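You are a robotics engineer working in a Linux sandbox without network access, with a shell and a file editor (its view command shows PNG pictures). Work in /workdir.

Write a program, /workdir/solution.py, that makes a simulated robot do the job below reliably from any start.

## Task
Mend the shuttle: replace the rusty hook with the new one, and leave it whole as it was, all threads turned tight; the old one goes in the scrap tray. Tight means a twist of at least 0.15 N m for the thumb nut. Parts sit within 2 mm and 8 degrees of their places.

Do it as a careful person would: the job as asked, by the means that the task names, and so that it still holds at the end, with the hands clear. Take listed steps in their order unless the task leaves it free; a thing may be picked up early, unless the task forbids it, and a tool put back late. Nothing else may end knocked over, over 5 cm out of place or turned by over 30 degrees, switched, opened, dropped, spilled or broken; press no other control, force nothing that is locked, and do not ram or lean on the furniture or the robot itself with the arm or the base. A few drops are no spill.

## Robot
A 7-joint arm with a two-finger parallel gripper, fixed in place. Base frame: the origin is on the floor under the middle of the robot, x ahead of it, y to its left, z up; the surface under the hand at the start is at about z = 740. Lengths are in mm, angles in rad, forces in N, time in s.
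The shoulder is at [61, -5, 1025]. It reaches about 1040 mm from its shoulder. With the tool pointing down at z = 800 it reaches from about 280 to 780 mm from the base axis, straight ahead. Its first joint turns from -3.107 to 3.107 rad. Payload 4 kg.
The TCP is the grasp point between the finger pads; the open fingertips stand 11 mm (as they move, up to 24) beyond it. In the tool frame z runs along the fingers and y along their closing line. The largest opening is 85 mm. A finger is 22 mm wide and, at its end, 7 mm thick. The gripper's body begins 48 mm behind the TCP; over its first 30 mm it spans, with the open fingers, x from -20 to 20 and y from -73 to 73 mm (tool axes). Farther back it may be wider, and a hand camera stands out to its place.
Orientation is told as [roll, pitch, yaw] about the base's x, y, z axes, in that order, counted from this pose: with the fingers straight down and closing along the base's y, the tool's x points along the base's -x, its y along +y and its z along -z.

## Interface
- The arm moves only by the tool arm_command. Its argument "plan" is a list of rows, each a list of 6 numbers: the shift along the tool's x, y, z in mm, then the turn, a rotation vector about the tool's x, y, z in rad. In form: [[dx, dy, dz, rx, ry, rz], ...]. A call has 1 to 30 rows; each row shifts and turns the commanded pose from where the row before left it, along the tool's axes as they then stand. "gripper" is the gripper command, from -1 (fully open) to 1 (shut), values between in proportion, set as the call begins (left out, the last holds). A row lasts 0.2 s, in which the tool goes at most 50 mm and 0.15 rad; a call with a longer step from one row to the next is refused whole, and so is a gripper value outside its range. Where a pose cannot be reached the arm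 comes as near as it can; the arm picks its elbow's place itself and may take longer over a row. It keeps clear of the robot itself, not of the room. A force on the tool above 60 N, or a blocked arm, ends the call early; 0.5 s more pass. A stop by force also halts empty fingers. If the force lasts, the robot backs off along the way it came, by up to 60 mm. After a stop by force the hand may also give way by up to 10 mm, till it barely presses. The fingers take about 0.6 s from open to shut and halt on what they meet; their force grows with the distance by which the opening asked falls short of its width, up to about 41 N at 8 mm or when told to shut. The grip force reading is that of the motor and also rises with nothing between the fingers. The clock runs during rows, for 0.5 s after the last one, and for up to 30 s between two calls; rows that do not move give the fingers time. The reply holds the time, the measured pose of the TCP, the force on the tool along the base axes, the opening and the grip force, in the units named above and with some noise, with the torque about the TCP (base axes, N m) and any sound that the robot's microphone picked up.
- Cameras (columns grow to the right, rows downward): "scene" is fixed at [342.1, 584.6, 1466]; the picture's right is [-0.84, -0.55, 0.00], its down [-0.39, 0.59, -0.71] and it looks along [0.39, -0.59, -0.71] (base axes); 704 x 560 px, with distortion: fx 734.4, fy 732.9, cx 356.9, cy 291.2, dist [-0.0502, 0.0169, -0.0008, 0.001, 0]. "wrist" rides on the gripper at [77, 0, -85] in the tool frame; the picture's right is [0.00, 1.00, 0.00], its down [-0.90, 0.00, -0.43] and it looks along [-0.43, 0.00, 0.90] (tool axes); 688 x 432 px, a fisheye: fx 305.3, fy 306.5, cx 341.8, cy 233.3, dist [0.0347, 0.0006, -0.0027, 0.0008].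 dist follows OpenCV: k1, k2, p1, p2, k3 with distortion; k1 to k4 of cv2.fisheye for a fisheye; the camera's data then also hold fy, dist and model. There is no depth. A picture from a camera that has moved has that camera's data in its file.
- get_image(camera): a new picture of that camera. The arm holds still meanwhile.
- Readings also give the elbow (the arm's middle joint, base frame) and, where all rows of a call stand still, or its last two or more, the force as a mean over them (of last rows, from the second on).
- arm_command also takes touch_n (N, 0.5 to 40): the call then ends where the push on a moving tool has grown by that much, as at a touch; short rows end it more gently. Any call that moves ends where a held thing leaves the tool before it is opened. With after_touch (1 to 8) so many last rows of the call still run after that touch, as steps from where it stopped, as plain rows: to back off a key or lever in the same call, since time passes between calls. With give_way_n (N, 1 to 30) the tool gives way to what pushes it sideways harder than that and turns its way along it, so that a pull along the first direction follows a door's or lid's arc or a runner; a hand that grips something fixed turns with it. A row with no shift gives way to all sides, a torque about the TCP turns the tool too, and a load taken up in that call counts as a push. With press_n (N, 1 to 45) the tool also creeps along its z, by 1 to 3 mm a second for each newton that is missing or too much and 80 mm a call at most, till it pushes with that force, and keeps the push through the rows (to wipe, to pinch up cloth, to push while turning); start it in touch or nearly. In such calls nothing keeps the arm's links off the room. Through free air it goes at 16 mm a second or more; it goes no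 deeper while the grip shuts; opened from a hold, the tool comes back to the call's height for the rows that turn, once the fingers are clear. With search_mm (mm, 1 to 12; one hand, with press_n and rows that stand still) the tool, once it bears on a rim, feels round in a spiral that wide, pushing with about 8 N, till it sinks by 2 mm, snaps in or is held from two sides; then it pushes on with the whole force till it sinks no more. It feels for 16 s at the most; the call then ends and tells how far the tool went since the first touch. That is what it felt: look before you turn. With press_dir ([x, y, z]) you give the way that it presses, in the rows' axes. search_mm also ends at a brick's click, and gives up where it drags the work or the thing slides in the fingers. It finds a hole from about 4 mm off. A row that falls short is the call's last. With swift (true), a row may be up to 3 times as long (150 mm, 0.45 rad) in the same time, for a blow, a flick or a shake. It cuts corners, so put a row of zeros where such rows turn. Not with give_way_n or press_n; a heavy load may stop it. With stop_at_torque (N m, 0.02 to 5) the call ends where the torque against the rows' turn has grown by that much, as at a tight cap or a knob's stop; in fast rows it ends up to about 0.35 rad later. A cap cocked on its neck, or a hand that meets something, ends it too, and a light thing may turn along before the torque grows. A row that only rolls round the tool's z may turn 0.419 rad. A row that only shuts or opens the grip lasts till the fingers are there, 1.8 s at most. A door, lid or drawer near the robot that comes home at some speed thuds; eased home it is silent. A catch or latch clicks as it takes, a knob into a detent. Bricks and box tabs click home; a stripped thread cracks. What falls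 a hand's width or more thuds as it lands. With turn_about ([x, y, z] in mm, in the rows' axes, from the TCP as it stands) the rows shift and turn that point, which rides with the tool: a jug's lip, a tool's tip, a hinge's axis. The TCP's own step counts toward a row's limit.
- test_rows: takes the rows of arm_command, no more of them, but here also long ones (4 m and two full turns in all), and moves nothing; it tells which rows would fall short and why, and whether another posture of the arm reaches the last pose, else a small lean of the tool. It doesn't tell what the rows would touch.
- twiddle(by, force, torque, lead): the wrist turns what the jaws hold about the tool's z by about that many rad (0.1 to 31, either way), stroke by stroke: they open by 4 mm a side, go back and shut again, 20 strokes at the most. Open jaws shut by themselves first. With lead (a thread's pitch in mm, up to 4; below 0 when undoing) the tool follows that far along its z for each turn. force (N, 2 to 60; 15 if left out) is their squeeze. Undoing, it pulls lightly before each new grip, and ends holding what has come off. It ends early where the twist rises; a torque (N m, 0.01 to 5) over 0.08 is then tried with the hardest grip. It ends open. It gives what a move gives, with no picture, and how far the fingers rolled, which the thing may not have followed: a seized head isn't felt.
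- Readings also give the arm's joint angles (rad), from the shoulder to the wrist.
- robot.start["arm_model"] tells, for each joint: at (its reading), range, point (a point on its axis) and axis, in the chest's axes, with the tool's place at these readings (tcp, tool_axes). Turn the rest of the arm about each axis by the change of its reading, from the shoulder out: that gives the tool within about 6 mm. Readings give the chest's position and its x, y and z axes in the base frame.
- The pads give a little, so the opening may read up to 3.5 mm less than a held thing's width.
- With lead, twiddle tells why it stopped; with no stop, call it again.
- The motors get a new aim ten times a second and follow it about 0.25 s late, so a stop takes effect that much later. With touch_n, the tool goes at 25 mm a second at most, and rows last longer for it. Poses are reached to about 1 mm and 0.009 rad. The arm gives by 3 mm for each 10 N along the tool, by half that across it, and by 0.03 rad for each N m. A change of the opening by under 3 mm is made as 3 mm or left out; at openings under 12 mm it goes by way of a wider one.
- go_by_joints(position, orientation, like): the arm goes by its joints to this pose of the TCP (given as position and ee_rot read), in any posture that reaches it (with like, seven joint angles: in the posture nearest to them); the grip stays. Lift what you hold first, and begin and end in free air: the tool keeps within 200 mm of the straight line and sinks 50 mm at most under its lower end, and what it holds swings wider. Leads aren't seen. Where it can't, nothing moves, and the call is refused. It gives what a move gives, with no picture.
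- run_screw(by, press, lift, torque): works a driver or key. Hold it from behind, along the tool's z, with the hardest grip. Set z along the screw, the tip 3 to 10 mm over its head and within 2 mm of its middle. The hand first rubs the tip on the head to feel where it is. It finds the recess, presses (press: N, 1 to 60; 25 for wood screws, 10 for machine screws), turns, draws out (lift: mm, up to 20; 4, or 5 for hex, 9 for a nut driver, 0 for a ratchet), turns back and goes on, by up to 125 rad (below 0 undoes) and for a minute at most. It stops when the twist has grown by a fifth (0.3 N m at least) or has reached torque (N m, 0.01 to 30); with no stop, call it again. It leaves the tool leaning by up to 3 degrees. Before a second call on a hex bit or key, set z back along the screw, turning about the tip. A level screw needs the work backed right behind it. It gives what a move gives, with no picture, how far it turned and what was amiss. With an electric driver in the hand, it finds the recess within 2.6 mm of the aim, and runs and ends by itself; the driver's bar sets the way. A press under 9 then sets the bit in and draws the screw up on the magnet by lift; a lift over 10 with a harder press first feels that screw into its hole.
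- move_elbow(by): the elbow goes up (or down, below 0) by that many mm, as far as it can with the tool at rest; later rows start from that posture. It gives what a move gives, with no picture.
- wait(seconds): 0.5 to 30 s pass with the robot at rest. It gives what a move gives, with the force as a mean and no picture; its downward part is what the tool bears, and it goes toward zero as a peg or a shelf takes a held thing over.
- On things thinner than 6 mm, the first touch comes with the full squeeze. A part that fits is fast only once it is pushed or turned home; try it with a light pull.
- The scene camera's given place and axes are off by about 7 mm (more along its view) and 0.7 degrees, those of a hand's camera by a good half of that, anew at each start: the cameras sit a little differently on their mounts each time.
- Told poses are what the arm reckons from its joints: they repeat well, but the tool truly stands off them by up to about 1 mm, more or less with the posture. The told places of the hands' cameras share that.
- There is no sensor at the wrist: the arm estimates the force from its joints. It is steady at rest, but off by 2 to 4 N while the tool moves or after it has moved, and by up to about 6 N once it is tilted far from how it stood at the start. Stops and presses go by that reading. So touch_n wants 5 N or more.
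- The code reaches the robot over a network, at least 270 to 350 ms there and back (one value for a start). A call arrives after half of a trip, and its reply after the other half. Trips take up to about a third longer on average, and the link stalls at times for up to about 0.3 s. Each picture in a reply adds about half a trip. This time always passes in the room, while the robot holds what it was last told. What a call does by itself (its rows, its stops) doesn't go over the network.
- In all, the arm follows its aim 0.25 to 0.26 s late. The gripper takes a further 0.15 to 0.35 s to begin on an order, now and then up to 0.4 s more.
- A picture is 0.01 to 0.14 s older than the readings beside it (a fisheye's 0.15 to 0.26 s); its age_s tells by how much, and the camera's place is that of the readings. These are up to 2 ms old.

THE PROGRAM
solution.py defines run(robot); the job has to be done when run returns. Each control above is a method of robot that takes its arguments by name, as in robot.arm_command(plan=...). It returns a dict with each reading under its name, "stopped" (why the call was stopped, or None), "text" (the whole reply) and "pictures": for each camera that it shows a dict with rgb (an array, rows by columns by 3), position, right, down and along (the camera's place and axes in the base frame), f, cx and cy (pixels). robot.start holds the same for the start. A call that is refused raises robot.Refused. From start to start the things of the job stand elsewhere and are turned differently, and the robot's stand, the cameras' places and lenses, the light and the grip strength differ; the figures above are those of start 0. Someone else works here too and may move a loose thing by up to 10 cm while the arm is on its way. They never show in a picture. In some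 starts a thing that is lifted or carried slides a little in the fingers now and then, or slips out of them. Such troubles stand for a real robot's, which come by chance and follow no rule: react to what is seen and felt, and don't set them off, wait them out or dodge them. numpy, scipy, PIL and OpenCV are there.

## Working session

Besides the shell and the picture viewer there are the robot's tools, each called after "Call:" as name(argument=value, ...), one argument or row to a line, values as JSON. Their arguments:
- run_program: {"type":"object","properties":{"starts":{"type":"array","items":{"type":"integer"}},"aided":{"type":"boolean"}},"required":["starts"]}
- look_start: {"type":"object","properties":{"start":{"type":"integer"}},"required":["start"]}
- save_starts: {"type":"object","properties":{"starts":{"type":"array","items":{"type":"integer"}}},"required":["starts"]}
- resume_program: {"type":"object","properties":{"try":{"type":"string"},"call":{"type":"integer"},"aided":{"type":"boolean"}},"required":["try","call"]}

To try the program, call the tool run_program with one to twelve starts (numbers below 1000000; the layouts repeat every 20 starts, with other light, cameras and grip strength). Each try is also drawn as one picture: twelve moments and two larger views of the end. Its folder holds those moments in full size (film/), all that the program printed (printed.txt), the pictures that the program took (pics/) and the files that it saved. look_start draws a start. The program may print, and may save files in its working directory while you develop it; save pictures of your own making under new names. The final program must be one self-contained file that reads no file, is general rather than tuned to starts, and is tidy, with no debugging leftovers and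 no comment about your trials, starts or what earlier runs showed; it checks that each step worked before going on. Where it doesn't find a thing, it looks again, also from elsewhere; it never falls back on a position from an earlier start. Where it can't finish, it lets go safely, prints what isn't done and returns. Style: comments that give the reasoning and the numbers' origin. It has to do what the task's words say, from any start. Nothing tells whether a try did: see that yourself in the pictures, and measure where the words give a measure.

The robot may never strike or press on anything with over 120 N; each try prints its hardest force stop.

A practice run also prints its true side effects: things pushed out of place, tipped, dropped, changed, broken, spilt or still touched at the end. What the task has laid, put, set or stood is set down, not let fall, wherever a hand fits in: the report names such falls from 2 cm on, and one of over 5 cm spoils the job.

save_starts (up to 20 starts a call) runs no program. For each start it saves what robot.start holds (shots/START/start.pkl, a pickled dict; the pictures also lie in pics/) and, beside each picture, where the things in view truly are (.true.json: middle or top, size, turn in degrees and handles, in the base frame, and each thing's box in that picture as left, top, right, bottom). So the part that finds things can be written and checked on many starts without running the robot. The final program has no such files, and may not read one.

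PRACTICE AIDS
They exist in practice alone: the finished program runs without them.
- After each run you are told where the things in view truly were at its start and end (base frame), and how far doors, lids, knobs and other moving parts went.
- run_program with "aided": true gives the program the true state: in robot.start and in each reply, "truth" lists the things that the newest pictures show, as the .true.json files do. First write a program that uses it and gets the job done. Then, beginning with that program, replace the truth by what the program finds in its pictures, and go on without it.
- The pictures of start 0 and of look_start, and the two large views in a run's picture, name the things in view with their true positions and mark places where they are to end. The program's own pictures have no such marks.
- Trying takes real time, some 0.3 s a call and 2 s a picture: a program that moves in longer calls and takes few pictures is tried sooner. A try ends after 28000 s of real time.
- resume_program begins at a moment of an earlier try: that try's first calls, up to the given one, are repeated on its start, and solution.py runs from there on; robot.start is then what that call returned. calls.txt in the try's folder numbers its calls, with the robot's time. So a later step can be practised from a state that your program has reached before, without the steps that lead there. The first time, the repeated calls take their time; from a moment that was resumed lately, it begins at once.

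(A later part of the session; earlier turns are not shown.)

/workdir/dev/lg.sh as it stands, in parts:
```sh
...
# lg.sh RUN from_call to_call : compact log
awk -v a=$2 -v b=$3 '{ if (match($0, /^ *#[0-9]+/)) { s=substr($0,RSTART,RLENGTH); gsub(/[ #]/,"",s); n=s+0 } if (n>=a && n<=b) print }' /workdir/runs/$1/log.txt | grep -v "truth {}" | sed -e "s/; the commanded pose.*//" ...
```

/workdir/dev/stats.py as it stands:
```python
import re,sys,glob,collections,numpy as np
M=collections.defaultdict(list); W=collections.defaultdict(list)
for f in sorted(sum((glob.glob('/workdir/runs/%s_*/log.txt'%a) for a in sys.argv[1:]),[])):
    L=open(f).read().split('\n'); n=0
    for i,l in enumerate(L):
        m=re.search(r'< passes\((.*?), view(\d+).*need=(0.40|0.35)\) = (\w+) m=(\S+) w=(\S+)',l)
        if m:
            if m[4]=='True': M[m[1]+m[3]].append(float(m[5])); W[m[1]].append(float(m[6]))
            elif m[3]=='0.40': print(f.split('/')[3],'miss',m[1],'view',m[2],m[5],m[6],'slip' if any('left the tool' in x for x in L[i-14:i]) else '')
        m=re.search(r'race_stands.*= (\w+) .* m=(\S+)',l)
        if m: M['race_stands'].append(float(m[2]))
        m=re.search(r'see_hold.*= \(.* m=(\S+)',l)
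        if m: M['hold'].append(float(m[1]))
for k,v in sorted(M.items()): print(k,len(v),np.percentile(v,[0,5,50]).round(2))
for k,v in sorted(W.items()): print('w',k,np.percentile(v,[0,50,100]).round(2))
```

View /workdir/runs/023_start61/film.png

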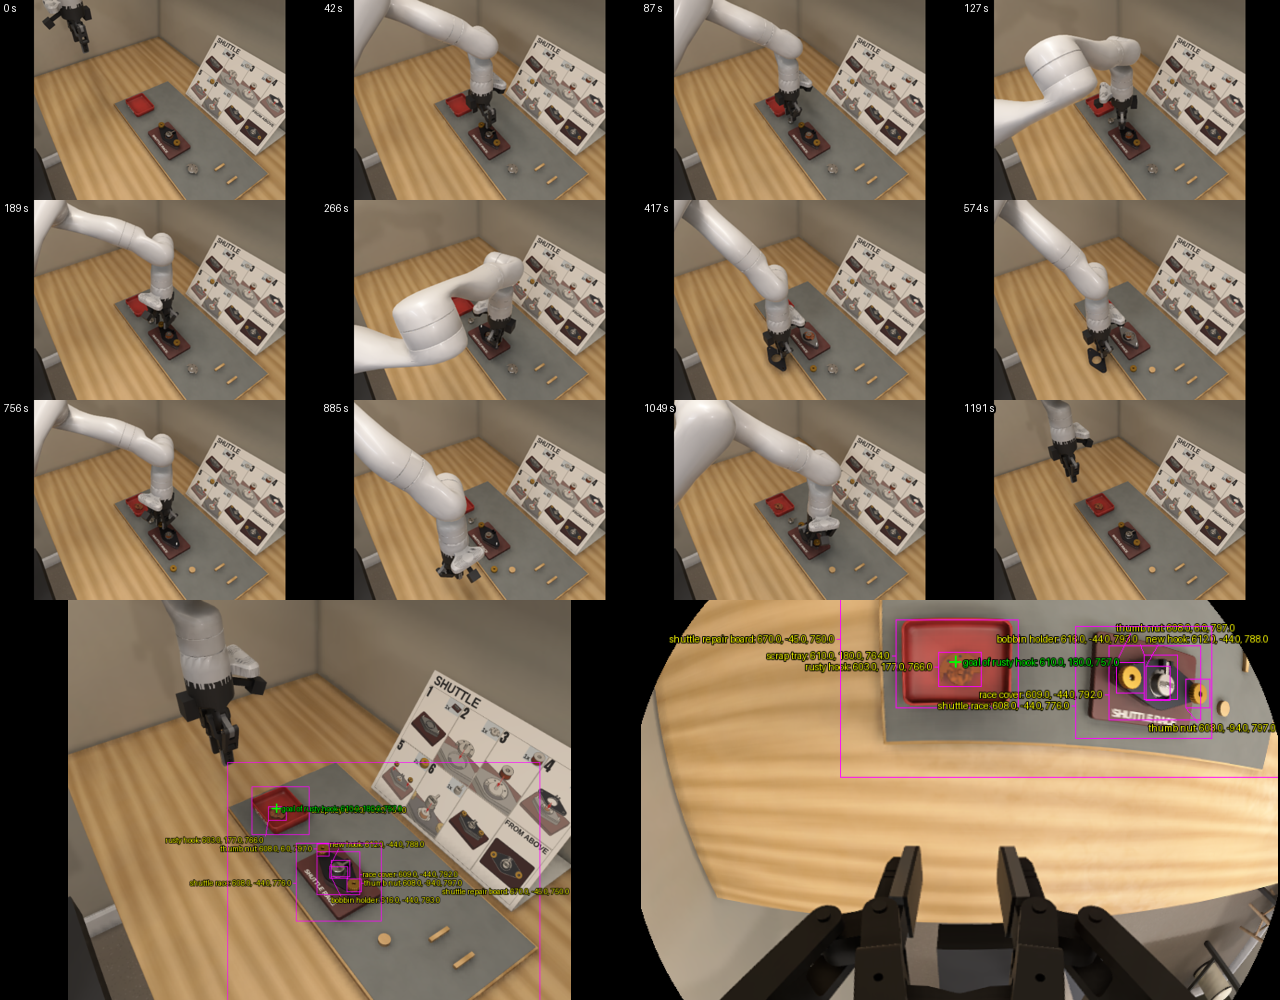

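```bash
cd /workdir && grep -E "twiddle" runs/023_start6*/log.txt | cut -c1-420 | head -8; python3 dev/stats.py 023
```

```text
runs/023_start60/log.txt:      #327 twiddle {'by': 8, 'lead': 0.8, 'torque': 0.25} t740 (707.10 106.20 815.60 -13.5°) F [0.4, -0.9, 0.1] Mz -0.02 w 35.6 g 0.1 q7 -0.67 fingers rolled: 3.019 | strokes: 4 | stopped: the twist at the wrist rose to the torque asked for
runs/023_start60/log.txt:      #328 twiddle {'by': 4, 'lead': 0.8, 'torque': 0.17} t752 (707.20 106.10 815.60 -14.4°) F [-0.7, -0.4, 1.0] Mz -0.01 w 35.6 g 0.0 q7 -0.68 fingers rolled: 0.017 | strokes: 2 | stopped: the twist at the wrist rose to the torque asked for
runs/023_start60/log.txt:      #383 twiddle {'by': 8, 'lead': 0.8, 'torque': 0.25} t914 (707.70 5.70 815.60 -146.2°) F [-0.4, -1.7, 0.9] Mz -0.03 w 35.6 g 0.2 q7 -2.64 fingers rolled: 2.286 | strokes: 3 | stopped: the twist at the wrist rose to the torque asked for
runs/023_start60/log.txt:      #384 twiddle {'by': 4, 'lead': 0.8, 'torque': 0.17} t934 (707.60 5.70 815.60 33.0°) F [0.4, -2.0, -0.3] Mz -0.02 w 35.6 g 0.1 q7 0.26 fingers rolled: 0.017 | strokes: 2 | stopped: the twist at the wrist rose to the torque asked for
runs/023_start61/log.txt:      #358 twiddle {'by': 8, 'lead': 0.8, 'torque': 0.25} t818 (608.00 6.40 815.60 -117.7°) F [0.3, 0.5, -1.5] Mz -0.11 w 35.5 g 0.1 q7 -2.00 fingers rolled: 2.635 | strokes: 3 | stopped: the twist at the wrist rose to the torque asked for
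runs/023_start61/log.txt:      #359 twiddle {'by': 4, 'lead': 0.8, 'torque': 0.17} t829 (608.00 6.00 815.50 -119.5°) F [0.4, -1.3, -1.4] Mz -0.07 w 35.5 g 0.1 q7 -2.02 fingers rolled: 0.017 | strokes: 2 | stopped: the twist at the wrist rose to the torque asked for
runs/023_start61/log.txt:      #445 twiddle {'by': 8, 'lead': 0.8, 'torque': 0.25} t1049 (608.30 -94.10 817.30 -113.8°) F [-0.3, 0.5, -0.9] Mz 0.05 w 36.5 g 0.1 q7 -1.88 fingers rolled: 2.862 | strokes: 4 | stopped: the twist at the wrist rose to the torque asked for
runs/023_start61/log.txt:      #446 twiddle {'by': 4, 'lead': 0.8, 'torque': 0.17} t1060 (608.30 -94.00 817.30 -115.2°) F [-1.3, 0.3, -0.8] Mz -0.08 w 35.5 g 0.0 q7 -1.89 fingers rolled: 0.0 | strokes: 2 | stopped: the twist at the wrist rose to the torque asked for
bobbin holder0.35 2 [0.54 0.55 0.62]
bobbin holder0.40 5 [0.72 0.72 0.77]
bobbin0.35 2 [0.58 0.58 0.6 ]
bobbin0.40 4 [0.83 0.83 0.85]
hold 43 [0.6  0.64 0.72]
new hook0.35 2 [0.9  0.9  0.91]
new hook0.40 2 [0.6  0.61 0.74]
race cover0.35 2 [0.73 0.73 0.76]
race cover0.40 5 [0.74 0.75 0.79]
race_stands 14 [0.49 0.49 0.57]
rusty hook0.40 8 [0.71 0.71 0.78]
scrap tray0.40 6 [0.78 0.78 0.84]
thumb nut0.40 13 [0.74 0.75 0.83]
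w bobbin [-0.13  0.02  0.03]
w bobbin holder [-0.07 -0.01  0.01]
w new hook [-0.07 -0.04 -0.01]
w race cover [-0.14 -0.14 -0.13]
w rusty hook [0.77 0.78 0.81]
w scrap tray [0.61 0.64 0.67]
w thumb nut [0.43 0.92 1.03]
```

Call:
run_program(
  starts=[62,63,64,65,66,67,68,69,70,71,72,73],
  aided=false,
)

```text
start 62: the program ran to its end; ended at 1007 s after 420 calls; force stops 0; side effects: none; picture: runs/024_start62/film.png
truly, at the start (base frame, mm): new hook middle [654.0, 5.0, 770.0], turned -90.0 degrees; race cover middle [658.0, 155.0, 792.0], turned -90.0 degrees; bobbin holder middle [665.0, 155.0, 793.0], turned -90.0 degrees; thumb nut middle [658.0, 205.0, 797.0], turned -90.0 degrees; thumb nut middle [658.0, 105.0, 797.0], turned -90.0 degrees; rusty hook middle [662.0, 155.0, 788.0], turned -90.0 degrees; scrap top [660.0, 380.0, 757.0], turned -90.0 degrees
truly, at the end (base frame, mm): new hook middle [662.0, 154.0, 788.0], turned -91.0 degrees; race cover middle [659.0, 154.0, 792.0], turned -90.0 degrees; bobbin holder middle [665.0, 154.0, 793.0], turned -90.0 degrees; thumb nut middle [658.0, 205.0, 797.0], turned 177.0 degrees; thumb nut middle [658.0, 105.0, 797.0], turned 178.0 degrees; rusty hook middle [654.0, 374.0, 766.0], turned -90.0 degrees; scrap top [660.0, 380.0, 757.0], turned -90.0 degrees; scrap tray middle [660.0, 380.0, 764.0], turned -90.0 degrees; shuttle race middle [658.0, 155.0, 776.0], turned -90.0 degrees; shuttle repair board middle [720.0, 155.0, 750.0], turned -90.0 degrees
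The shuttle is mended.

start 63: the program ran to its end; ended at 1235 s after 544 calls; force stops 0; side effects: none; picture: runs/024_start63/film.png
truly, at the start (base frame, mm): new hook middle [654.0, -95.0, 770.0], turned -90.0 degrees; race cover middle [658.0, 55.0, 792.0], turned -90.0 degrees; bobbin holder middle [665.0, 55.0, 793.0], turned -90.0 degrees; thumb nut middle [658.0, 105.0, 797.0], turned -90.0 degrees; thumb nut middle [658.0, 5.0, 797.0], turned -90.0 degrees; rusty hook middle [662.0, 55.0, 788.0], turned -90.0 degrees; scrap top [660.0, 280.0, 757.0], turned -90.0 degrees; shuttle race middle [658.0, 55.0, 776.0], turned -90.0 degrees; shuttle repair board middle [720.0, 55.0, 750.0], turned -90.0 degrees
truly, at the end (base frame, mm): new hook middle [663.0, 55.0, 788.0], turned -88.0 degrees; race cover middle [659.0, 55.0, 792.0], turned -90.0 degrees; bobbin holder middle [666.0, 55.0, 793.0], turned -92.0 degrees; thumb nut middle [658.0, 105.0, 797.0], turned -175.0 degrees; thumb nut middle [658.0, 5.0, 797.0], turned -164.0 degrees; rusty hook middle [654.0, 276.0, 766.0], turned -91.0 degrees; scrap top [660.0, 280.0, 757.0], turned -90.0 degrees; scrap tray middle [660.0, 280.0, 764.0], turned -90.0 degrees; shuttle race middle [658.0, 55.0, 776.0], turned -90.0 degrees; shuttle repair board middle [720.0, 55.0, 750.0], turned -90.0 degrees
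Trying again: the race cover slipped from the fingers.
Trying again: the race cover slipped from the fingers.
Trying again: the bobbin holder has slid in the fingers or will not go on.
The shuttle is mended.

start 64: the program ran to its end; ended at 1075 s after 467 calls; force stops 0; side effects: none; picture: runs/024_start64/film.png
truly, at the start (base frame, mm): new hook middle [654.0, -145.0, 770.0], turned -90.0 degrees; race cover middle [658.0, 5.0, 792.0], turned -90.0 degrees; bobbin holder middle [665.0, 5.0, 793.0], turned -90.0 degrees; thumb nut middle [658.0, 55.0, 797.0], turned -90.0 degrees; thumb nut middle [658.0, -45.0, 797.0], turned -90.0 degrees; rusty hook middle [662.0, 5.0, 788.0], turned -90.0 degrees; scrap top [660.0, 230.0, 757.0], turned -90.0 degrees
truly, at the end (base frame, mm): new hook middle [662.0, 5.0, 788.0], turned -90.0 degrees; race cover middle [658.0, 6.0, 792.0], turned -90.0 degrees; bobbin holder middle [665.0, 6.0, 793.0], turned -88.0 degrees; thumb nut middle [658.0, 55.0, 797.0], turned 176.0 degrees; thumb nut middle [658.0, -45.0, 797.0], turned -174.0 degrees; rusty hook middle [653.0, 226.0, 766.0], turned -89.0 degrees; scrap top [660.0, 230.0, 757.0], turned -90.0 degrees; scrap tray middle [660.0, 230.0, 764.0], turned -90.0 degrees; shuttle race middle [658.0, 5.0, 776.0], turned -90.0 degrees; shuttle repair board middle [720.0, 5.0, 750.0], turned -90.0 degrees
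The shuttle is mended.

start 65: the program ran to its end; ended at 1052 s after 460 calls; force stops 0; side effects: none; picture: runs/024_start65/film.png
truly, at the start (base frame, mm): new hook middle [604.0, -45.0, 770.0], turned -90.0 degrees; race cover middle [608.0, 105.0, 792.0], turned -90.0 degrees; bobbin holder middle [615.0, 105.0, 793.0], turned -90.0 degrees; thumb nut middle [608.0, 155.0, 797.0], turned -90.0 degrees; thumb nut middle [608.0, 55.0, 797.0], turned -90.0 degrees; rusty hook middle [612.0, 105.0, 788.0], turned -90.0 degrees; scrap top [610.0, 330.0, 757.0], turned -90.0 degrees; shuttle race middle [608.0, 105.0, 776.0], turned -90.0 degrees; scrap tray middle [610.0, 330.0, 764.0], turned -90.0 degrees; shuttle repair board middle [670.0, 105.0, 750.0], turned -90.0 degrees
truly, at the end (base frame, mm): new hook middle [610.0, 105.0, 788.0], turned -90.0 degrees; race cover middle [608.0, 105.0, 792.0], turned -90.0 degrees; bobbin holder middle [613.0, 105.0, 793.0], turned -92.0 degrees; thumb nut middle [607.0, 155.0, 797.0], turned 177.0 degrees; thumb nut middle [607.0, 55.0, 797.0], turned -176.0 degrees; rusty hook middle [603.0, 325.0, 766.0], turned -90.0 degrees; scrap top [610.0, 330.0, 757.0], turned -90.0 degrees; scrap tray middle [610.0, 330.0, 764.0], turned -90.0 degrees; shuttle race middle [607.0, 105.0, 776.0], turned -90.0 degrees; shuttle repair board middle [670.0, 105.0, 750.0], turned -90.0 degrees
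Trying again: the race cover slipped from the fingers.
The shuttle is mended.

start 66: the program ran to its end; ended at 962 s after 420 calls; force stops 0; side effects: none; picture: runs/024_start66/film.png
truly, at the start (base frame, mm): new hook middle [654.0, -95.0, 770.0], turned -90.0 degrees; race cover middle [658.0, 55.0, 792.0], turned -90.0 degrees; bobbin holder middle [665.0, 55.0, 793.0], turned -90.0 degrees; thumb nut middle [658.0, 105.0, 797.0], turned -90.0 degrees; thumb nut middle [658.0, 5.0, 797.0], turned -90.0 degrees; rusty hook middle [662.0, 55.0, 788.0], turned -90.0 degrees; scrap top [660.0, 280.0, 757.0], turned -90.0 degrees; scrap tray middle [660.0, 280.0, 764.0], turned -90.0 degrees
truly, at the end (base frame, mm): new hook middle [661.0, 54.0, 788.0], turned -89.0 degrees; race cover middle [657.0, 55.0, 792.0], turned -90.0 degrees; bobbin holder middle [664.0, 54.0, 793.0], turned -89.0 degrees; thumb nut middle [657.0, 104.0, 797.0], turned -178.0 degrees; thumb nut middle [657.0, 4.0, 797.0], turned -179.0 degrees; rusty hook middle [652.0, 275.0, 766.0], turned -89.0 degrees; scrap top [660.0, 280.0, 757.0], turned -90.0 degrees; scrap tray middle [660.0, 280.0, 764.0], turned -90.0 degrees; shuttle race middle [657.0, 54.0, 776.0], turned -90.0 degrees; shuttle repair board middle [720.0, 55.0, 750.0], turned -90.0 degrees
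The shuttle is mended.

start 67: the program ran to its end; ended at 959 s after 414 calls; force stops 0; side effects: none; picture: runs/024_start67/film.png
truly, at the start (base frame, mm): new hook middle [604.0, -195.0, 770.0], turned -90.0 degrees; race cover middle [608.0, -45.0, 792.0], turned -90.0 degrees; bobbin holder middle [615.0, -45.0, 793.0], turned -90.0 degrees; thumb nut middle [608.0, 5.0, 797.0], turned -90.0 degrees; thumb nut middle [608.0, -95.0, 797.0], turned -90.0 degrees; rusty hook middle [612.0, -45.0, 788.0], turned -90.0 degrees; scrap top [610.0, 180.0, 757.0], turned -90.0 degrees
truly, at the end (base frame, mm): new hook middle [612.0, -46.0, 788.0], turned -90.0 degrees; race cover middle [608.0, -46.0, 792.0], turned -90.0 degrees; bobbin holder middle [615.0, -46.0, 793.0], turned -89.0 degrees; thumb nut middle [608.0, 5.0, 797.0], turned -171.0 degrees; thumb nut middle [608.0, -95.0, 797.0], turned -177.0 degrees; rusty hook middle [603.0, 177.0, 766.0], turned -90.0 degrees; scrap top [610.0, 180.0, 757.0], turned -90.0 degrees; scrap tray middle [610.0, 180.0, 764.0], turned -90.0 degrees; shuttle race middle [608.0, -45.0, 776.0], turned -90.0 degrees; shuttle repair board middle [670.0, -45.0, 750.0], turned -90.0 degrees
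The shuttle is mended.

start 68: the program ran to its end; ended at 1627 s after 643 calls; force stops 0; side effects: none; picture: runs/024_start68/film.png
truly, at the start (base frame, mm): new hook middle [704.0, -45.0, 770.0], turned -90.0 degrees; race cover middle [708.0, 105.0, 792.0], turned -90.0 degrees; bobbin holder middle [715.0, 105.0, 793.0], turned -90.0 degrees; thumb nut middle [708.0, 155.0, 797.0], turned -90.0 degrees; thumb nut middle [708.0, 55.0, 797.0], turned -90.0 degrees; rusty hook middle [712.0, 105.0, 788.0], turned -90.0 degrees; scrap top [710.0, 330.0, 757.0], turned -90.0 degrees; shuttle race middle [708.0, 105.0, 776.0], turned -90.0 degrees; scrap tray middle [710.0, 330.0, 764.0], turned -90.0 degrees; shuttle repair board middle [770.0, 105.0, 750.0], turned -90.0 degrees
truly, at the end (base frame, mm): new hook middle [713.0, 105.0, 788.0], turned -90.0 degrees; race cover middle [709.0, 105.0, 792.0], turned -90.0 degrees; bobbin holder middle [716.0, 105.0, 793.0], turned -90.0 degrees; thumb nut middle [708.0, 155.0, 797.0], turned 176.0 degrees; thumb nut middle [708.0, 55.0, 797.0], turned -170.0 degrees; rusty hook middle [702.0, 326.0, 766.0], turned -87.0 degrees; scrap top [710.0, 332.0, 757.0], turned -90.0 degrees; scrap tray middle [710.0, 332.0, 764.0], turned -90.0 degrees; shuttle race middle [708.0, 105.0, 776.0], turned -90.0 degrees; shuttle repair board middle [770.0, 105.0, 750.0], turned -90.0 degrees
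Trying again: the bobbin holder slipped from the fingers.
The shuttle is mended.

start 69: the program ran to its end; ended at 1049 s after 462 calls; force stops 0; side effects: none; picture: runs/024_start69/film.png
truly, at the start (base frame, mm): new hook middle [604.0, -95.0, 770.0], turned -90.0 degrees; race cover middle [608.0, 55.0, 792.0], turned -90.0 degrees; bobbin holder middle [615.0, 55.0, 793.0], turned -90.0 degrees; thumb nut middle [608.0, 105.0, 797.0], turned -90.0 degrees; thumb nut middle [608.0, 5.0, 797.0], turned -90.0 degrees; rusty hook middle [612.0, 55.0, 788.0], turned -90.0 degrees; scrap top [610.0, 280.0, 757.0], turned -90.0 degrees; scrap tray middle [610.0, 280.0, 764.0], turned -90.0 degrees; shuttle race middle [608.0, 55.0, 776.0], turned -90.0 degrees; shuttle repair board middle [670.0, 55.0, 750.0], turned -90.0 degrees
truly, at the end (base frame, mm): new hook middle [612.0, 55.0, 788.0], turned -90.0 degrees; race cover middle [608.0, 56.0, 792.0], turned -89.0 degrees; bobbin holder middle [615.0, 56.0, 793.0], turned -89.0 degrees; thumb nut middle [608.0, 105.0, 797.0], turned 179.0 degrees; thumb nut middle [608.0, 5.0, 797.0], turned 180.0 degrees; rusty hook middle [604.0, 275.0, 766.0], turned -90.0 degrees; scrap top [610.0, 280.0, 757.0], turned -90.0 degrees; scrap tray middle [610.0, 280.0, 764.0], turned -90.0 degrees; shuttle race middle [608.0, 55.0, 776.0], turned -90.0 degrees; shuttle repair board middle [670.0, 55.0, 750.0], turned -90.0 degrees
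Trying again: the bobbin holder has slid in the fingers or will not go on.
The shuttle is mended.

start 70: the program ran to its end; ended at 1013 s after 414 calls; force stops 0; side effects: none; picture: runs/024_start70/film.png
truly, at the start (base frame, mm): new hook middle [754.0, -195.0, 770.0], turned -90.0 degrees; race cover middle [758.0, -45.0, 792.0], turned -90.0 degrees; bobbin holder middle [765.0, -45.0, 793.0], turned -90.0 degrees; thumb nut middle [758.0, 5.0, 797.0], turned -90.0 degrees; thumb nut middle [758.0, -95.0, 797.0], turned -90.0 degrees; rusty hook middle [762.0, -45.0, 788.0], turned -90.0 degrees; scrap top [760.0, 180.0, 757.0], turned -90.0 degrees; shuttle race middle [758.0, -45.0, 776.0], turned -90.0 degrees; shuttle repair board middle [820.0, -45.0, 750.0], turned -90.0 degrees
truly, at the end (base frame, mm): new hook middle [763.0, -45.0, 788.0], turned -90.0 degrees; race cover middle [759.0, -45.0, 792.0], turned -90.0 degrees; bobbin holder middle [765.0, -45.0, 793.0], turned -90.0 degrees; thumb nut middle [758.0, 5.0, 797.0], turned 180.0 degrees; thumb nut middle [758.0, -95.0, 797.0], turned -177.0 degrees; rusty hook middle [752.0, 178.0, 766.0], turned -90.0 degrees; scrap top [760.0, 180.0, 757.0], turned -90.0 degrees; scrap tray middle [760.0, 180.0, 764.0], turned -90.0 degrees; shuttle race middle [758.0, -45.0, 776.0], turned -90.0 degrees; shuttle repair board middle [820.0, -45.0, 750.0], turned -90.0 degrees
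The shuttle is mended.

start 71: the program ran to its end; ended at 1012 s after 447 calls; force stops 0; side effects: none; picture: runs/024_start71/film.png
truly, at the start (base frame, mm): new hook middle [654.0, -145.0, 770.0], turned -90.0 degrees; race cover middle [658.0, 5.0, 792.0], turned -90.0 degrees; bobbin holder middle [665.0, 5.0, 793.0], turned -90.0 degrees; thumb nut middle [658.0, 55.0, 797.0], turned -90.0 degrees; thumb nut middle [658.0, -45.0, 797.0], turned -90.0 degrees; rusty hook middle [662.0, 5.0, 788.0], turned -90.0 degrees; scrap top [660.0, 230.0, 757.0], turned -90.0 degrees
truly, at the end (base frame, mm): new hook middle [663.0, 5.0, 788.0], turned -88.0 degrees; race cover middle [659.0, 5.0, 792.0], turned -90.0 degrees; bobbin holder middle [665.0, 4.0, 794.0], turned -90.0 degrees; thumb nut middle [659.0, 55.0, 797.0], turned 177.0 degrees; thumb nut middle [658.0, -45.0, 797.0], turned -176.0 degrees; rusty hook middle [653.0, 227.0, 766.0], turned -90.0 degrees; scrap top [660.0, 230.0, 757.0], turned -90.0 degrees; scrap tray middle [660.0, 230.0, 764.0], turned -90.0 degrees; shuttle race middle [658.0, 5.0, 776.0], turned -90.0 degrees; shuttle repair board middle [720.0, 5.0, 750.0], turned -90.0 degrees
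The shuttle is mended.

start 72: the program ran to its end; ended at 952 s after 421 calls; force stops 0; side effects: none; picture: runs/024_start72/film.png
truly, at the start (base frame, mm): new hook middle [604.0, -95.0, 770.0], turned -90.0 degrees; race cover middle [608.0, 55.0, 792.0], turned -90.0 degrees; bobbin holder middle [615.0, 55.0, 793.0], turned -90.0 degrees; thumb nut middle [608.0, 105.0, 797.0], turned -90.0 degrees; thumb nut middle [608.0, 5.0, 797.0], turned -90.0 degrees; rusty hook middle [612.0, 55.0, 788.0], turned -90.0 degrees; scrap top [610.0, 280.0, 757.0], turned -90.0 degrees; scrap tray middle [610.0, 280.0, 764.0], turned -90.0 degrees; shuttle race middle [608.0, 55.0, 776.0], turned -90.0 degrees; shuttle repair board middle [670.0, 55.0, 750.0], turned -90.0 degrees
truly, at the end (base frame, mm): new hook middle [612.0, 55.0, 788.0], turned -92.0 degrees; race cover middle [608.0, 55.0, 792.0], turned -90.0 degrees; bobbin holder middle [615.0, 55.0, 793.0], turned -91.0 degrees; thumb nut middle [608.0, 105.0, 797.0], turned 176.0 degrees; thumb nut middle [608.0, 5.0, 797.0], turned -178.0 degrees; rusty hook middle [603.0, 275.0, 766.0], turned -90.0 degrees; scrap top [610.0, 280.0, 757.0], turned -90.0 degrees; scrap tray middle [610.0, 280.0, 764.0], turned -90.0 degrees; shuttle race middle [608.0, 55.0, 776.0], turned -90.0 degrees; shuttle repair board middle [670.0, 55.0, 750.0], turned -90.0 degrees
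The shuttle is mended.

start 73: the program ran to its end; ended at 1040 s after 429 calls; force stops 0; side effects: none; picture: runs/024_start73/film.png
truly, at the start (base frame, mm): new hook middle [704.0, -95.0, 770.0], turned -90.0 degrees; race cover middle [708.0, 55.0, 792.0], turned -90.0 degrees; bobbin holder middle [715.0, 55.0, 793.0], turned -90.0 degrees; thumb nut middle [708.0, 105.0, 797.0], turned -90.0 degrees; thumb nut middle [708.0, 5.0, 797.0], turned -90.0 degrees; rusty hook middle [712.0, 55.0, 788.0], turned -90.0 degrees; scrap top [710.0, 280.0, 757.0], turned -90.0 degrees; shuttle race middle [708.0, 55.0, 776.0], turned -90.0 degrees
truly, at the end (base frame, mm): new hook middle [712.0, 55.0, 788.0], turned -90.0 degrees; race cover middle [709.0, 55.0, 792.0], turned -90.0 degrees; bobbin holder middle [716.0, 55.0, 793.0], turned -91.0 degrees; thumb nut middle [708.0, 105.0, 797.0], turned -171.0 degrees; thumb nut middle [709.0, 5.0, 797.0], turned -175.0 degrees; rusty hook middle [702.0, 274.0, 766.0], turned -90.0 degrees; scrap top [710.0, 280.0, 757.0], turned -90.0 degrees; scrap tray middle [710.0, 280.0, 764.0], turned -90.0 degrees; shuttle race middle [708.0, 55.0, 776.0], turned -90.0 degrees; shuttle repair board middle [770.0, 55.0, 750.0], turned -90.0 degrees
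The shuttle is mended.
```

```bash
cd /workdir && python3 dev/stats.py 024; grep -h "< check_seat" runs/024_*/log.txt runs/023_*/log.txt | sed -e 's/.*check_seat(\(.*\)) = None pose.*in race/\1/' | sort | awk '{print}' | cut -c1-70 | paste - - | column -t -s$'\t'; grep -n -E "^ *[<!] (look_round|stand_up|find\(|grasp)|^ *! " runs/024_start68/log.txt | cut -c1-200 | head -50
```

```text
bobbin holder0.35 12 [0.66 0.67 0.74]
bobbin holder0.40 27 [0.7  0.71 0.78]
bobbin0.35 12 [0.6  0.6  0.67]
bobbin0.40 24 [0.77 0.83 0.88]
hold 246 [0.44 0.63 0.74]
new hook0.35 12 [0.92 0.93 0.95]
new hook0.40 12 [0.83 0.85 0.9 ]
race cover0.35 12 [0.8  0.8  0.82]
race cover0.40 27 [0.79 0.8  0.82]
race_stands 84 [0.5  0.54 0.62]
rusty hook0.40 48 [0.54 0.66 0.78]
scrap tray0.40 36 [0.8  0.82 0.89]
thumb nut0.40 73 [0.75 0.78 0.85]
w bobbin [-0.23 -0.04  0.01]
w bobbin holder [-0.14 -0.03  0.02]
w new hook [-0.19 -0.1  -0.02]
w race cover [-0.17 -0.15 -0.12]
w rusty hook [0.71 0.78 0.84]
w scrap tray [0.56 0.61 0.65]
w thumb nut [0.05 0.72 1.02]
82:   < grasp(bobbin holder, view25) = True 
88:   ! lay_aside() Trouble('the bobbin holder slipped from the fingers')
89:  ! take_off(bobbin holder) Trouble('the bobbin holder slipped from the fingers')
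114:   < look_round(bobbin holder, (650.07 224.73 751.92 -0.2°)) = True pose (633.22 259.01 767.67 63.4° t175.9) in race (-74.58 153.86 15.75 63.3° t175.9)
138:   < stand_up(bobbin holder, []) = True 
159:   < look_round(bobbin holder, (702.86 225.25 751.92 0.1°)) = True pose (733.96 226.80 767.64 -175.8° t174.9) in race (26.11 121.51 15.72 -175.9° t174.9)
182:   < stand_up(bobbin holder, [(630.68 254.02 773.06 -116.5° t20.0)]) = True 
205:   < look_round(bobbin holder, (702.86 225.25 751.92 0.1°)) = True pose (716.95 226.01 767.68 -178.7° t173.9) in race (9.09 120.74 15.76 -178.8° t173.9)
240:   < stand_up(bobbin holder, [(630.68 254.02 773.06 -116.5° t20.0) (727.76 225.96 774.32 4.1° t3.9)]) = True 
261:   < look_round(bobbin holder, (703.36 -109.75 751.92 0.1°)) = True pose (712.49 -93.81 767.37 -109.3° t178.1) in race (4.15 -199.07 15.45 -109.4° t178.1)
284:   < stand_up(bobbin holder, [(630.68 254.02 773.06 -116.5° t20.0) (727.76 225.96 774.32 4.1° t3.9) (712.01 227.46 774.78 -18.8° t6.6)]) = True 
305:   < look_round(bobbin holder, (702.86 225.25 751.92 0.1°)) = True pose (720.67 246.15 768.27 -125.9° t175.7) in race (12.84 140.87 16.35 -126.0° t175.7)
329:   < stand_up(bobbin holder, [(630.68 254.02 773.06 -116.5° t20.0) (727.76 225.96 774.32 4.1° t3.9) (712.01 227.46 774.78 -18.8° t6.6) (714.68 -87.29 772.73 70.4° t20.0)]) = True 
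362:   < look_round(bobbin holder, (650.42 -154.83 751.92 0.1°)) = True pose (655.20 -142.18 765.55 16.1° t83.8) in race (-53.20 -247.36 13.63 16.0° t83.8)
397:   < stand_up(bobbin holder, [(630.68 254.02 773.06 -116.5° t20.0) (727.76 225.96 774.32 4.1° t3.9) (712.01 227.46 774.78 -18.8° t6.6) (714.68 -87.29 772.73 70.4° t20.0) (712.32 249.12 773.94 125.
418:   < look_round(bobbin holder, (703.44 -164.75 751.92 0.1°)) = True pose (708.38 -160.90 751.60 4.9° t1.5) in race (-0.06 -266.16 -0.32 4.8° t1.5)
433:   < grasp(bobbin holder, view251) = True 
469:   < grasp(thumb nut, view268) = True 
523:   < grasp(thumb nut, view312) = True 
559:   < grasp(thumb nut, view329) = True 
613:   < grasp(thumb nut, view373) = True 
649:   < grasp(race cover, view390) = True 
685:   < grasp(bobbin, view407) = True 
727:   < grasp(rusty hook, view427) = True 
768:   < grasp(new hook, view448) = True 
810:   < grasp(bobbin, view468) = True 
852:   < grasp(race cover, view488) = True 
894:   < grasp(thumb nut, view508) = True 
981:   < grasp(thumb nut, view567) = True 
1064:   < grasp(bobbin holder, view623) = True bash: column: command not found
```

```bash
cd /workdir && n=$(grep -n "> insert(bobbin holder" runs/024_start71/log.txt | head -1 | cut -d: -f1); sed -n "$n,\$p" runs/024_start71/log.txt | sed -e "s/; the commanded pose.*//" -e "s/the force on the tool changed by as much as was asked/touch/" -e 's/^ *//' | cut -c1-190 | head -64
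```

```text
> insert(bobbin holder, rests=0)
#413  {'plan': 8, 'touch_n': 6.0} t952 (654.50 125.40 815.50 0.0°) F [-1.4, -1.2, 0.5] Mz -0.05 w 24.5 g 32.4 q7 -0.41 
< feel((653.85 125.11 815.20 0.1°), step=4) = 0.30 
#414  {'plan': 12} t956 (659.40 5.60 832.90 -0.9°) F [-1.2, 0.8, -0.1] Mz 0.08 w 24.5 g 32.4 q7 -0.24 
#415 view w=24.5 hand (659.40 5.60 832.90 -0.8°)
< see_hold(view415) = (-0.43 0.13 -30.98 -0.3°) was (-0.46 0.13 -30.98 0.3°) m=0.70
< race_stands(view415) = True d=(-0.49 0.19 0.00 0.5°) m=0.59
#416  {'plan': 3} t958 (659.40 5.60 830.90 -0.4°) F [-1.9, 1.5, 1.1] Mz 0.11 w 24.5 g 32.0 q7 -0.23 
#417  {'plan': 12, 'touch_n': 6.0} t960 (659.80 5.50 827.70 -0.4°) F [-1.8, 2.1, 1.7] Mz -0.03 w 24.5 g 32.1 q7 -0.23 stopped in row 6: touch
< feel((658.93 5.17 813.20 -0.4°)) = 14.50 
#418  {'plan': 1} t961 (659.60 5.60 831.30 -0.4°) F [0.7, 0.5, 0.8] Mz -0.11 w 24.5 g 32.1 q7 -0.23 
#419  {'plan': 3} t962 (658.30 5.40 830.80 0.6° t0.8) F [0.2, -0.5, 0.6] Mz 0.03 w 24.5 g 31.6 q7 -0.21 
#420  {'plan': 12, 'touch_n': 6.0} t964 (658.70 5.70 828.00 0.7°) F [-0.4, 1.2, 1.0] Mz 0.19 w 24.5 g 31.7 q7 -0.21 stopped in row 7: touch
< feel((658.63 5.45 813.20 0.6°)) = 14.80 
#421  {'plan': 1} t966 (658.40 5.40 831.20 0.7°) F [-0.8, -0.3, -1.3] Mz 0.02 w 24.5 g 31.7 q7 -0.21 
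#422  {'plan': 3} t967 (658.50 4.10 830.80 -0.7°) F [0.5, 0.4, -1.3] Mz 0.04 w 24.5 g 32.3 q7 -0.23 
#423  {'plan': 12, 'touch_n': 6.0} t971 (659.00 4.40 817.70 -0.7°) F [0.2, 1.2, 0.3] Mz -0.01 w 24.5 g 32.1 q7 -0.24 stopped in row 12: touch
< feel((658.98 4.60 813.20 -0.7°)) = 4.50 
#424  {'plan': 1} t972 (658.10 4.00 830.30 -0.7°) F [-1.1, 0.6, 1.3] Mz -0.07 w 24.5 g 32.1 q7 -0.23 
#425  {'plan': 3} t973 (658.40 5.70 830.70 -1.2° t0.7) F [-1.1, -0.8, 1.8] Mz -0.04 w 24.5 g 32.3 q7 -0.24 
#426  {'plan': 12, 'touch_n': 6.0} t975 (659.50 5.30 826.70 -1.7° t0.7) F [-0.7, -1.4, 0.5] Mz 0.08 w 24.5 g 32.6 q7 -0.24 stopped in row 7: touch
< feel((659.35 5.71 813.20 -1.4°)) = 13.50 
#427  {'plan': 1} t976 (658.90 5.50 832.00 -1.7°) F [-1.6, 0.8, 1.1] Mz 0.0 w 24.5 g 32.4 q7 -0.24 
#428  {'plan': 3} t978 (657.00 5.20 831.90 0.2°) F [-1.9, 0.6, 1.1] Mz 0.0 w 24.5 g 32.4 q7 -0.22 
#429  {'plan': 13, 'touch_n': 6.0} t980 (657.90 5.20 827.00 0.2°) F [-0.8, 0.5, 0.6] Mz 0.03 w 24.5 g 32.4 q7 -0.22 stopped in row 8: touch
< feel((658.14 5.03 813.20 0.1°)) = 13.80 
#430  {'plan': 1} t981 (657.90 5.10 832.00 0.2°) F [-0.2, 0.9, -0.2] Mz 0.12 w 24.5 g 32.1 q7 -0.22 
#431  {'plan': 3} t983 (659.10 5.40 831.40 0.1°) F [-2.0, 1.5, -0.5] Mz 0.05 w 24.5 g 31.6 q7 -0.21 
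#432  {'plan': 13, 'touch_n': 6.0} t985 (660.60 4.70 827.60 0.1°) F [-1.2, 1.2, 3.0] Mz 0.0 w 24.5 g 32.2 q7 -0.21 stopped in row 6: touch
< feel((659.68 4.70 813.20 0.4°)) = 14.40 
#433  {'plan': 1} t986 (659.70 4.40 831.30 0.1°) F [-0.1, 0.9, 0.6] Mz 0.03 w 24.5 g 32.4 q7 -0.21 
#434  {'plan': 3} t987 (657.90 5.50 831.30 -0.8°) F [0.3, 0.9, -0.7] Mz 0.12 w 24.5 g 32.0 q7 -0.23 
#435  {'plan': 13, 'touch_n': 6.0} t990 (658.60 6.00 819.40 -1.3°) F [0.1, -0.4, -1.3] Mz 0.05 w 24.5 g 31.8 q7 -0.24 stopped in row 12: touch
< feel((658.67 6.11 813.20 -1.2°)) = 6.20 
#436  {'plan': 1} t992 (658.70 5.50 831.90 -1.4°) F [-1.4, 0.3, 0.5] Mz 0.09 w 24.5 g 31.9 q7 -0.24 
#437  {'plan': 3} t994 (658.80 4.30 831.60 -1.3°) F [-1.3, -0.5, 0.7] Mz 0.12 w 24.5 g 32.4 q7 -0.23 
#438  {'plan': 13, 'touch_n': 6.0} t997 (659.00 4.20 816.70 -0.8°) F [-2.3, -0.3, 5.9] Mz 0.08 w 24.5 g 31.9 q7 -0.22 
< feel((658.44 4.22 813.20 -1.1°)) = 3.50 
#439  {'plan': 1, 'gripper': 0.14} t999 (659.00 4.20 816.70 -0.8°) F [-0.9, -0.7, 1.2] Mz 0.1 w 36.5 g 0.0 q7 -0.22 
#440  {'plan': 5} t1002 (658.70 5.50 835.40 -0.8°) F [-0.9, 0.8, 1.3] Mz -0.12 w 36.5 g 0.1 q7 -0.22 
< insert(bobbin holder, rests=0) = True 
#441  {'plan': 5} t1003 (623.50 5.40 842.00 -0.8°) F [1.0, 1.9, 0.2] Mz 0.04 w 36.5 g 0.1 q7 -0.24 
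#442 view w=36.5 hand (623.50 5.40 842.00 -0.8°)
< passes(bobbin holder, view442, (657.55 4.12 785.22 -0.6°), need=0.35) = True m=0.77 w=0.00
< check_seat(bobbin holder) = None pose (657.55 4.12 785.22 -0.6°) in race (-0.95 -0.58 32.00 0.2°)
< put_on(bobbin holder) = None 
SAVED state 12 call 442
< persist(put_on, bobbin holder) = None 
> persist(scrap, rusty hook)
> scrap(rusty hook)
#443  {'plan': 9} t1007 (624.80 230.60 880.00 -0.8°) F [-0.1, -0.2, 0.1] Mz 0.03 w 36.5 g 0.1 q7 -0.57 
#444 view w=36.5 hand (624.80 230.60 880.00 -0.8° t0.7)
< passes(scrap tray, view444, (660.63 229.50 753.38 -0.0°), need=0.40) = True m=0.88 w=0.65
#445  {'plan': 4} t1009 (613.60 227.30 840.60 -0.8°) F [-0.3, 0.4, 1.0] Mz 0.11 w 36.5 g 0.1 q7 -0.59 
#446 view w=36.5 hand (613.60 227.30 840.60 -0.8° t0.7)
< passes(rusty hook, view446, (649.38 225.96 757.38 1.0°), need=0.40) = True m=0.76 w=0.84
< is_scrapped(rusty hook) = True 
< scrap(rusty hook) = None 
SAVED state 13 call 446
< persist(scrap, rusty hook) = None 
#447  {'plan': 8} t1012 (553.80 227.50 981.00 -0.8°) F [-2.8, 2.2, 0.8] Mz 0.03 w 36.5 g 0.1 q7 -0.61 
```

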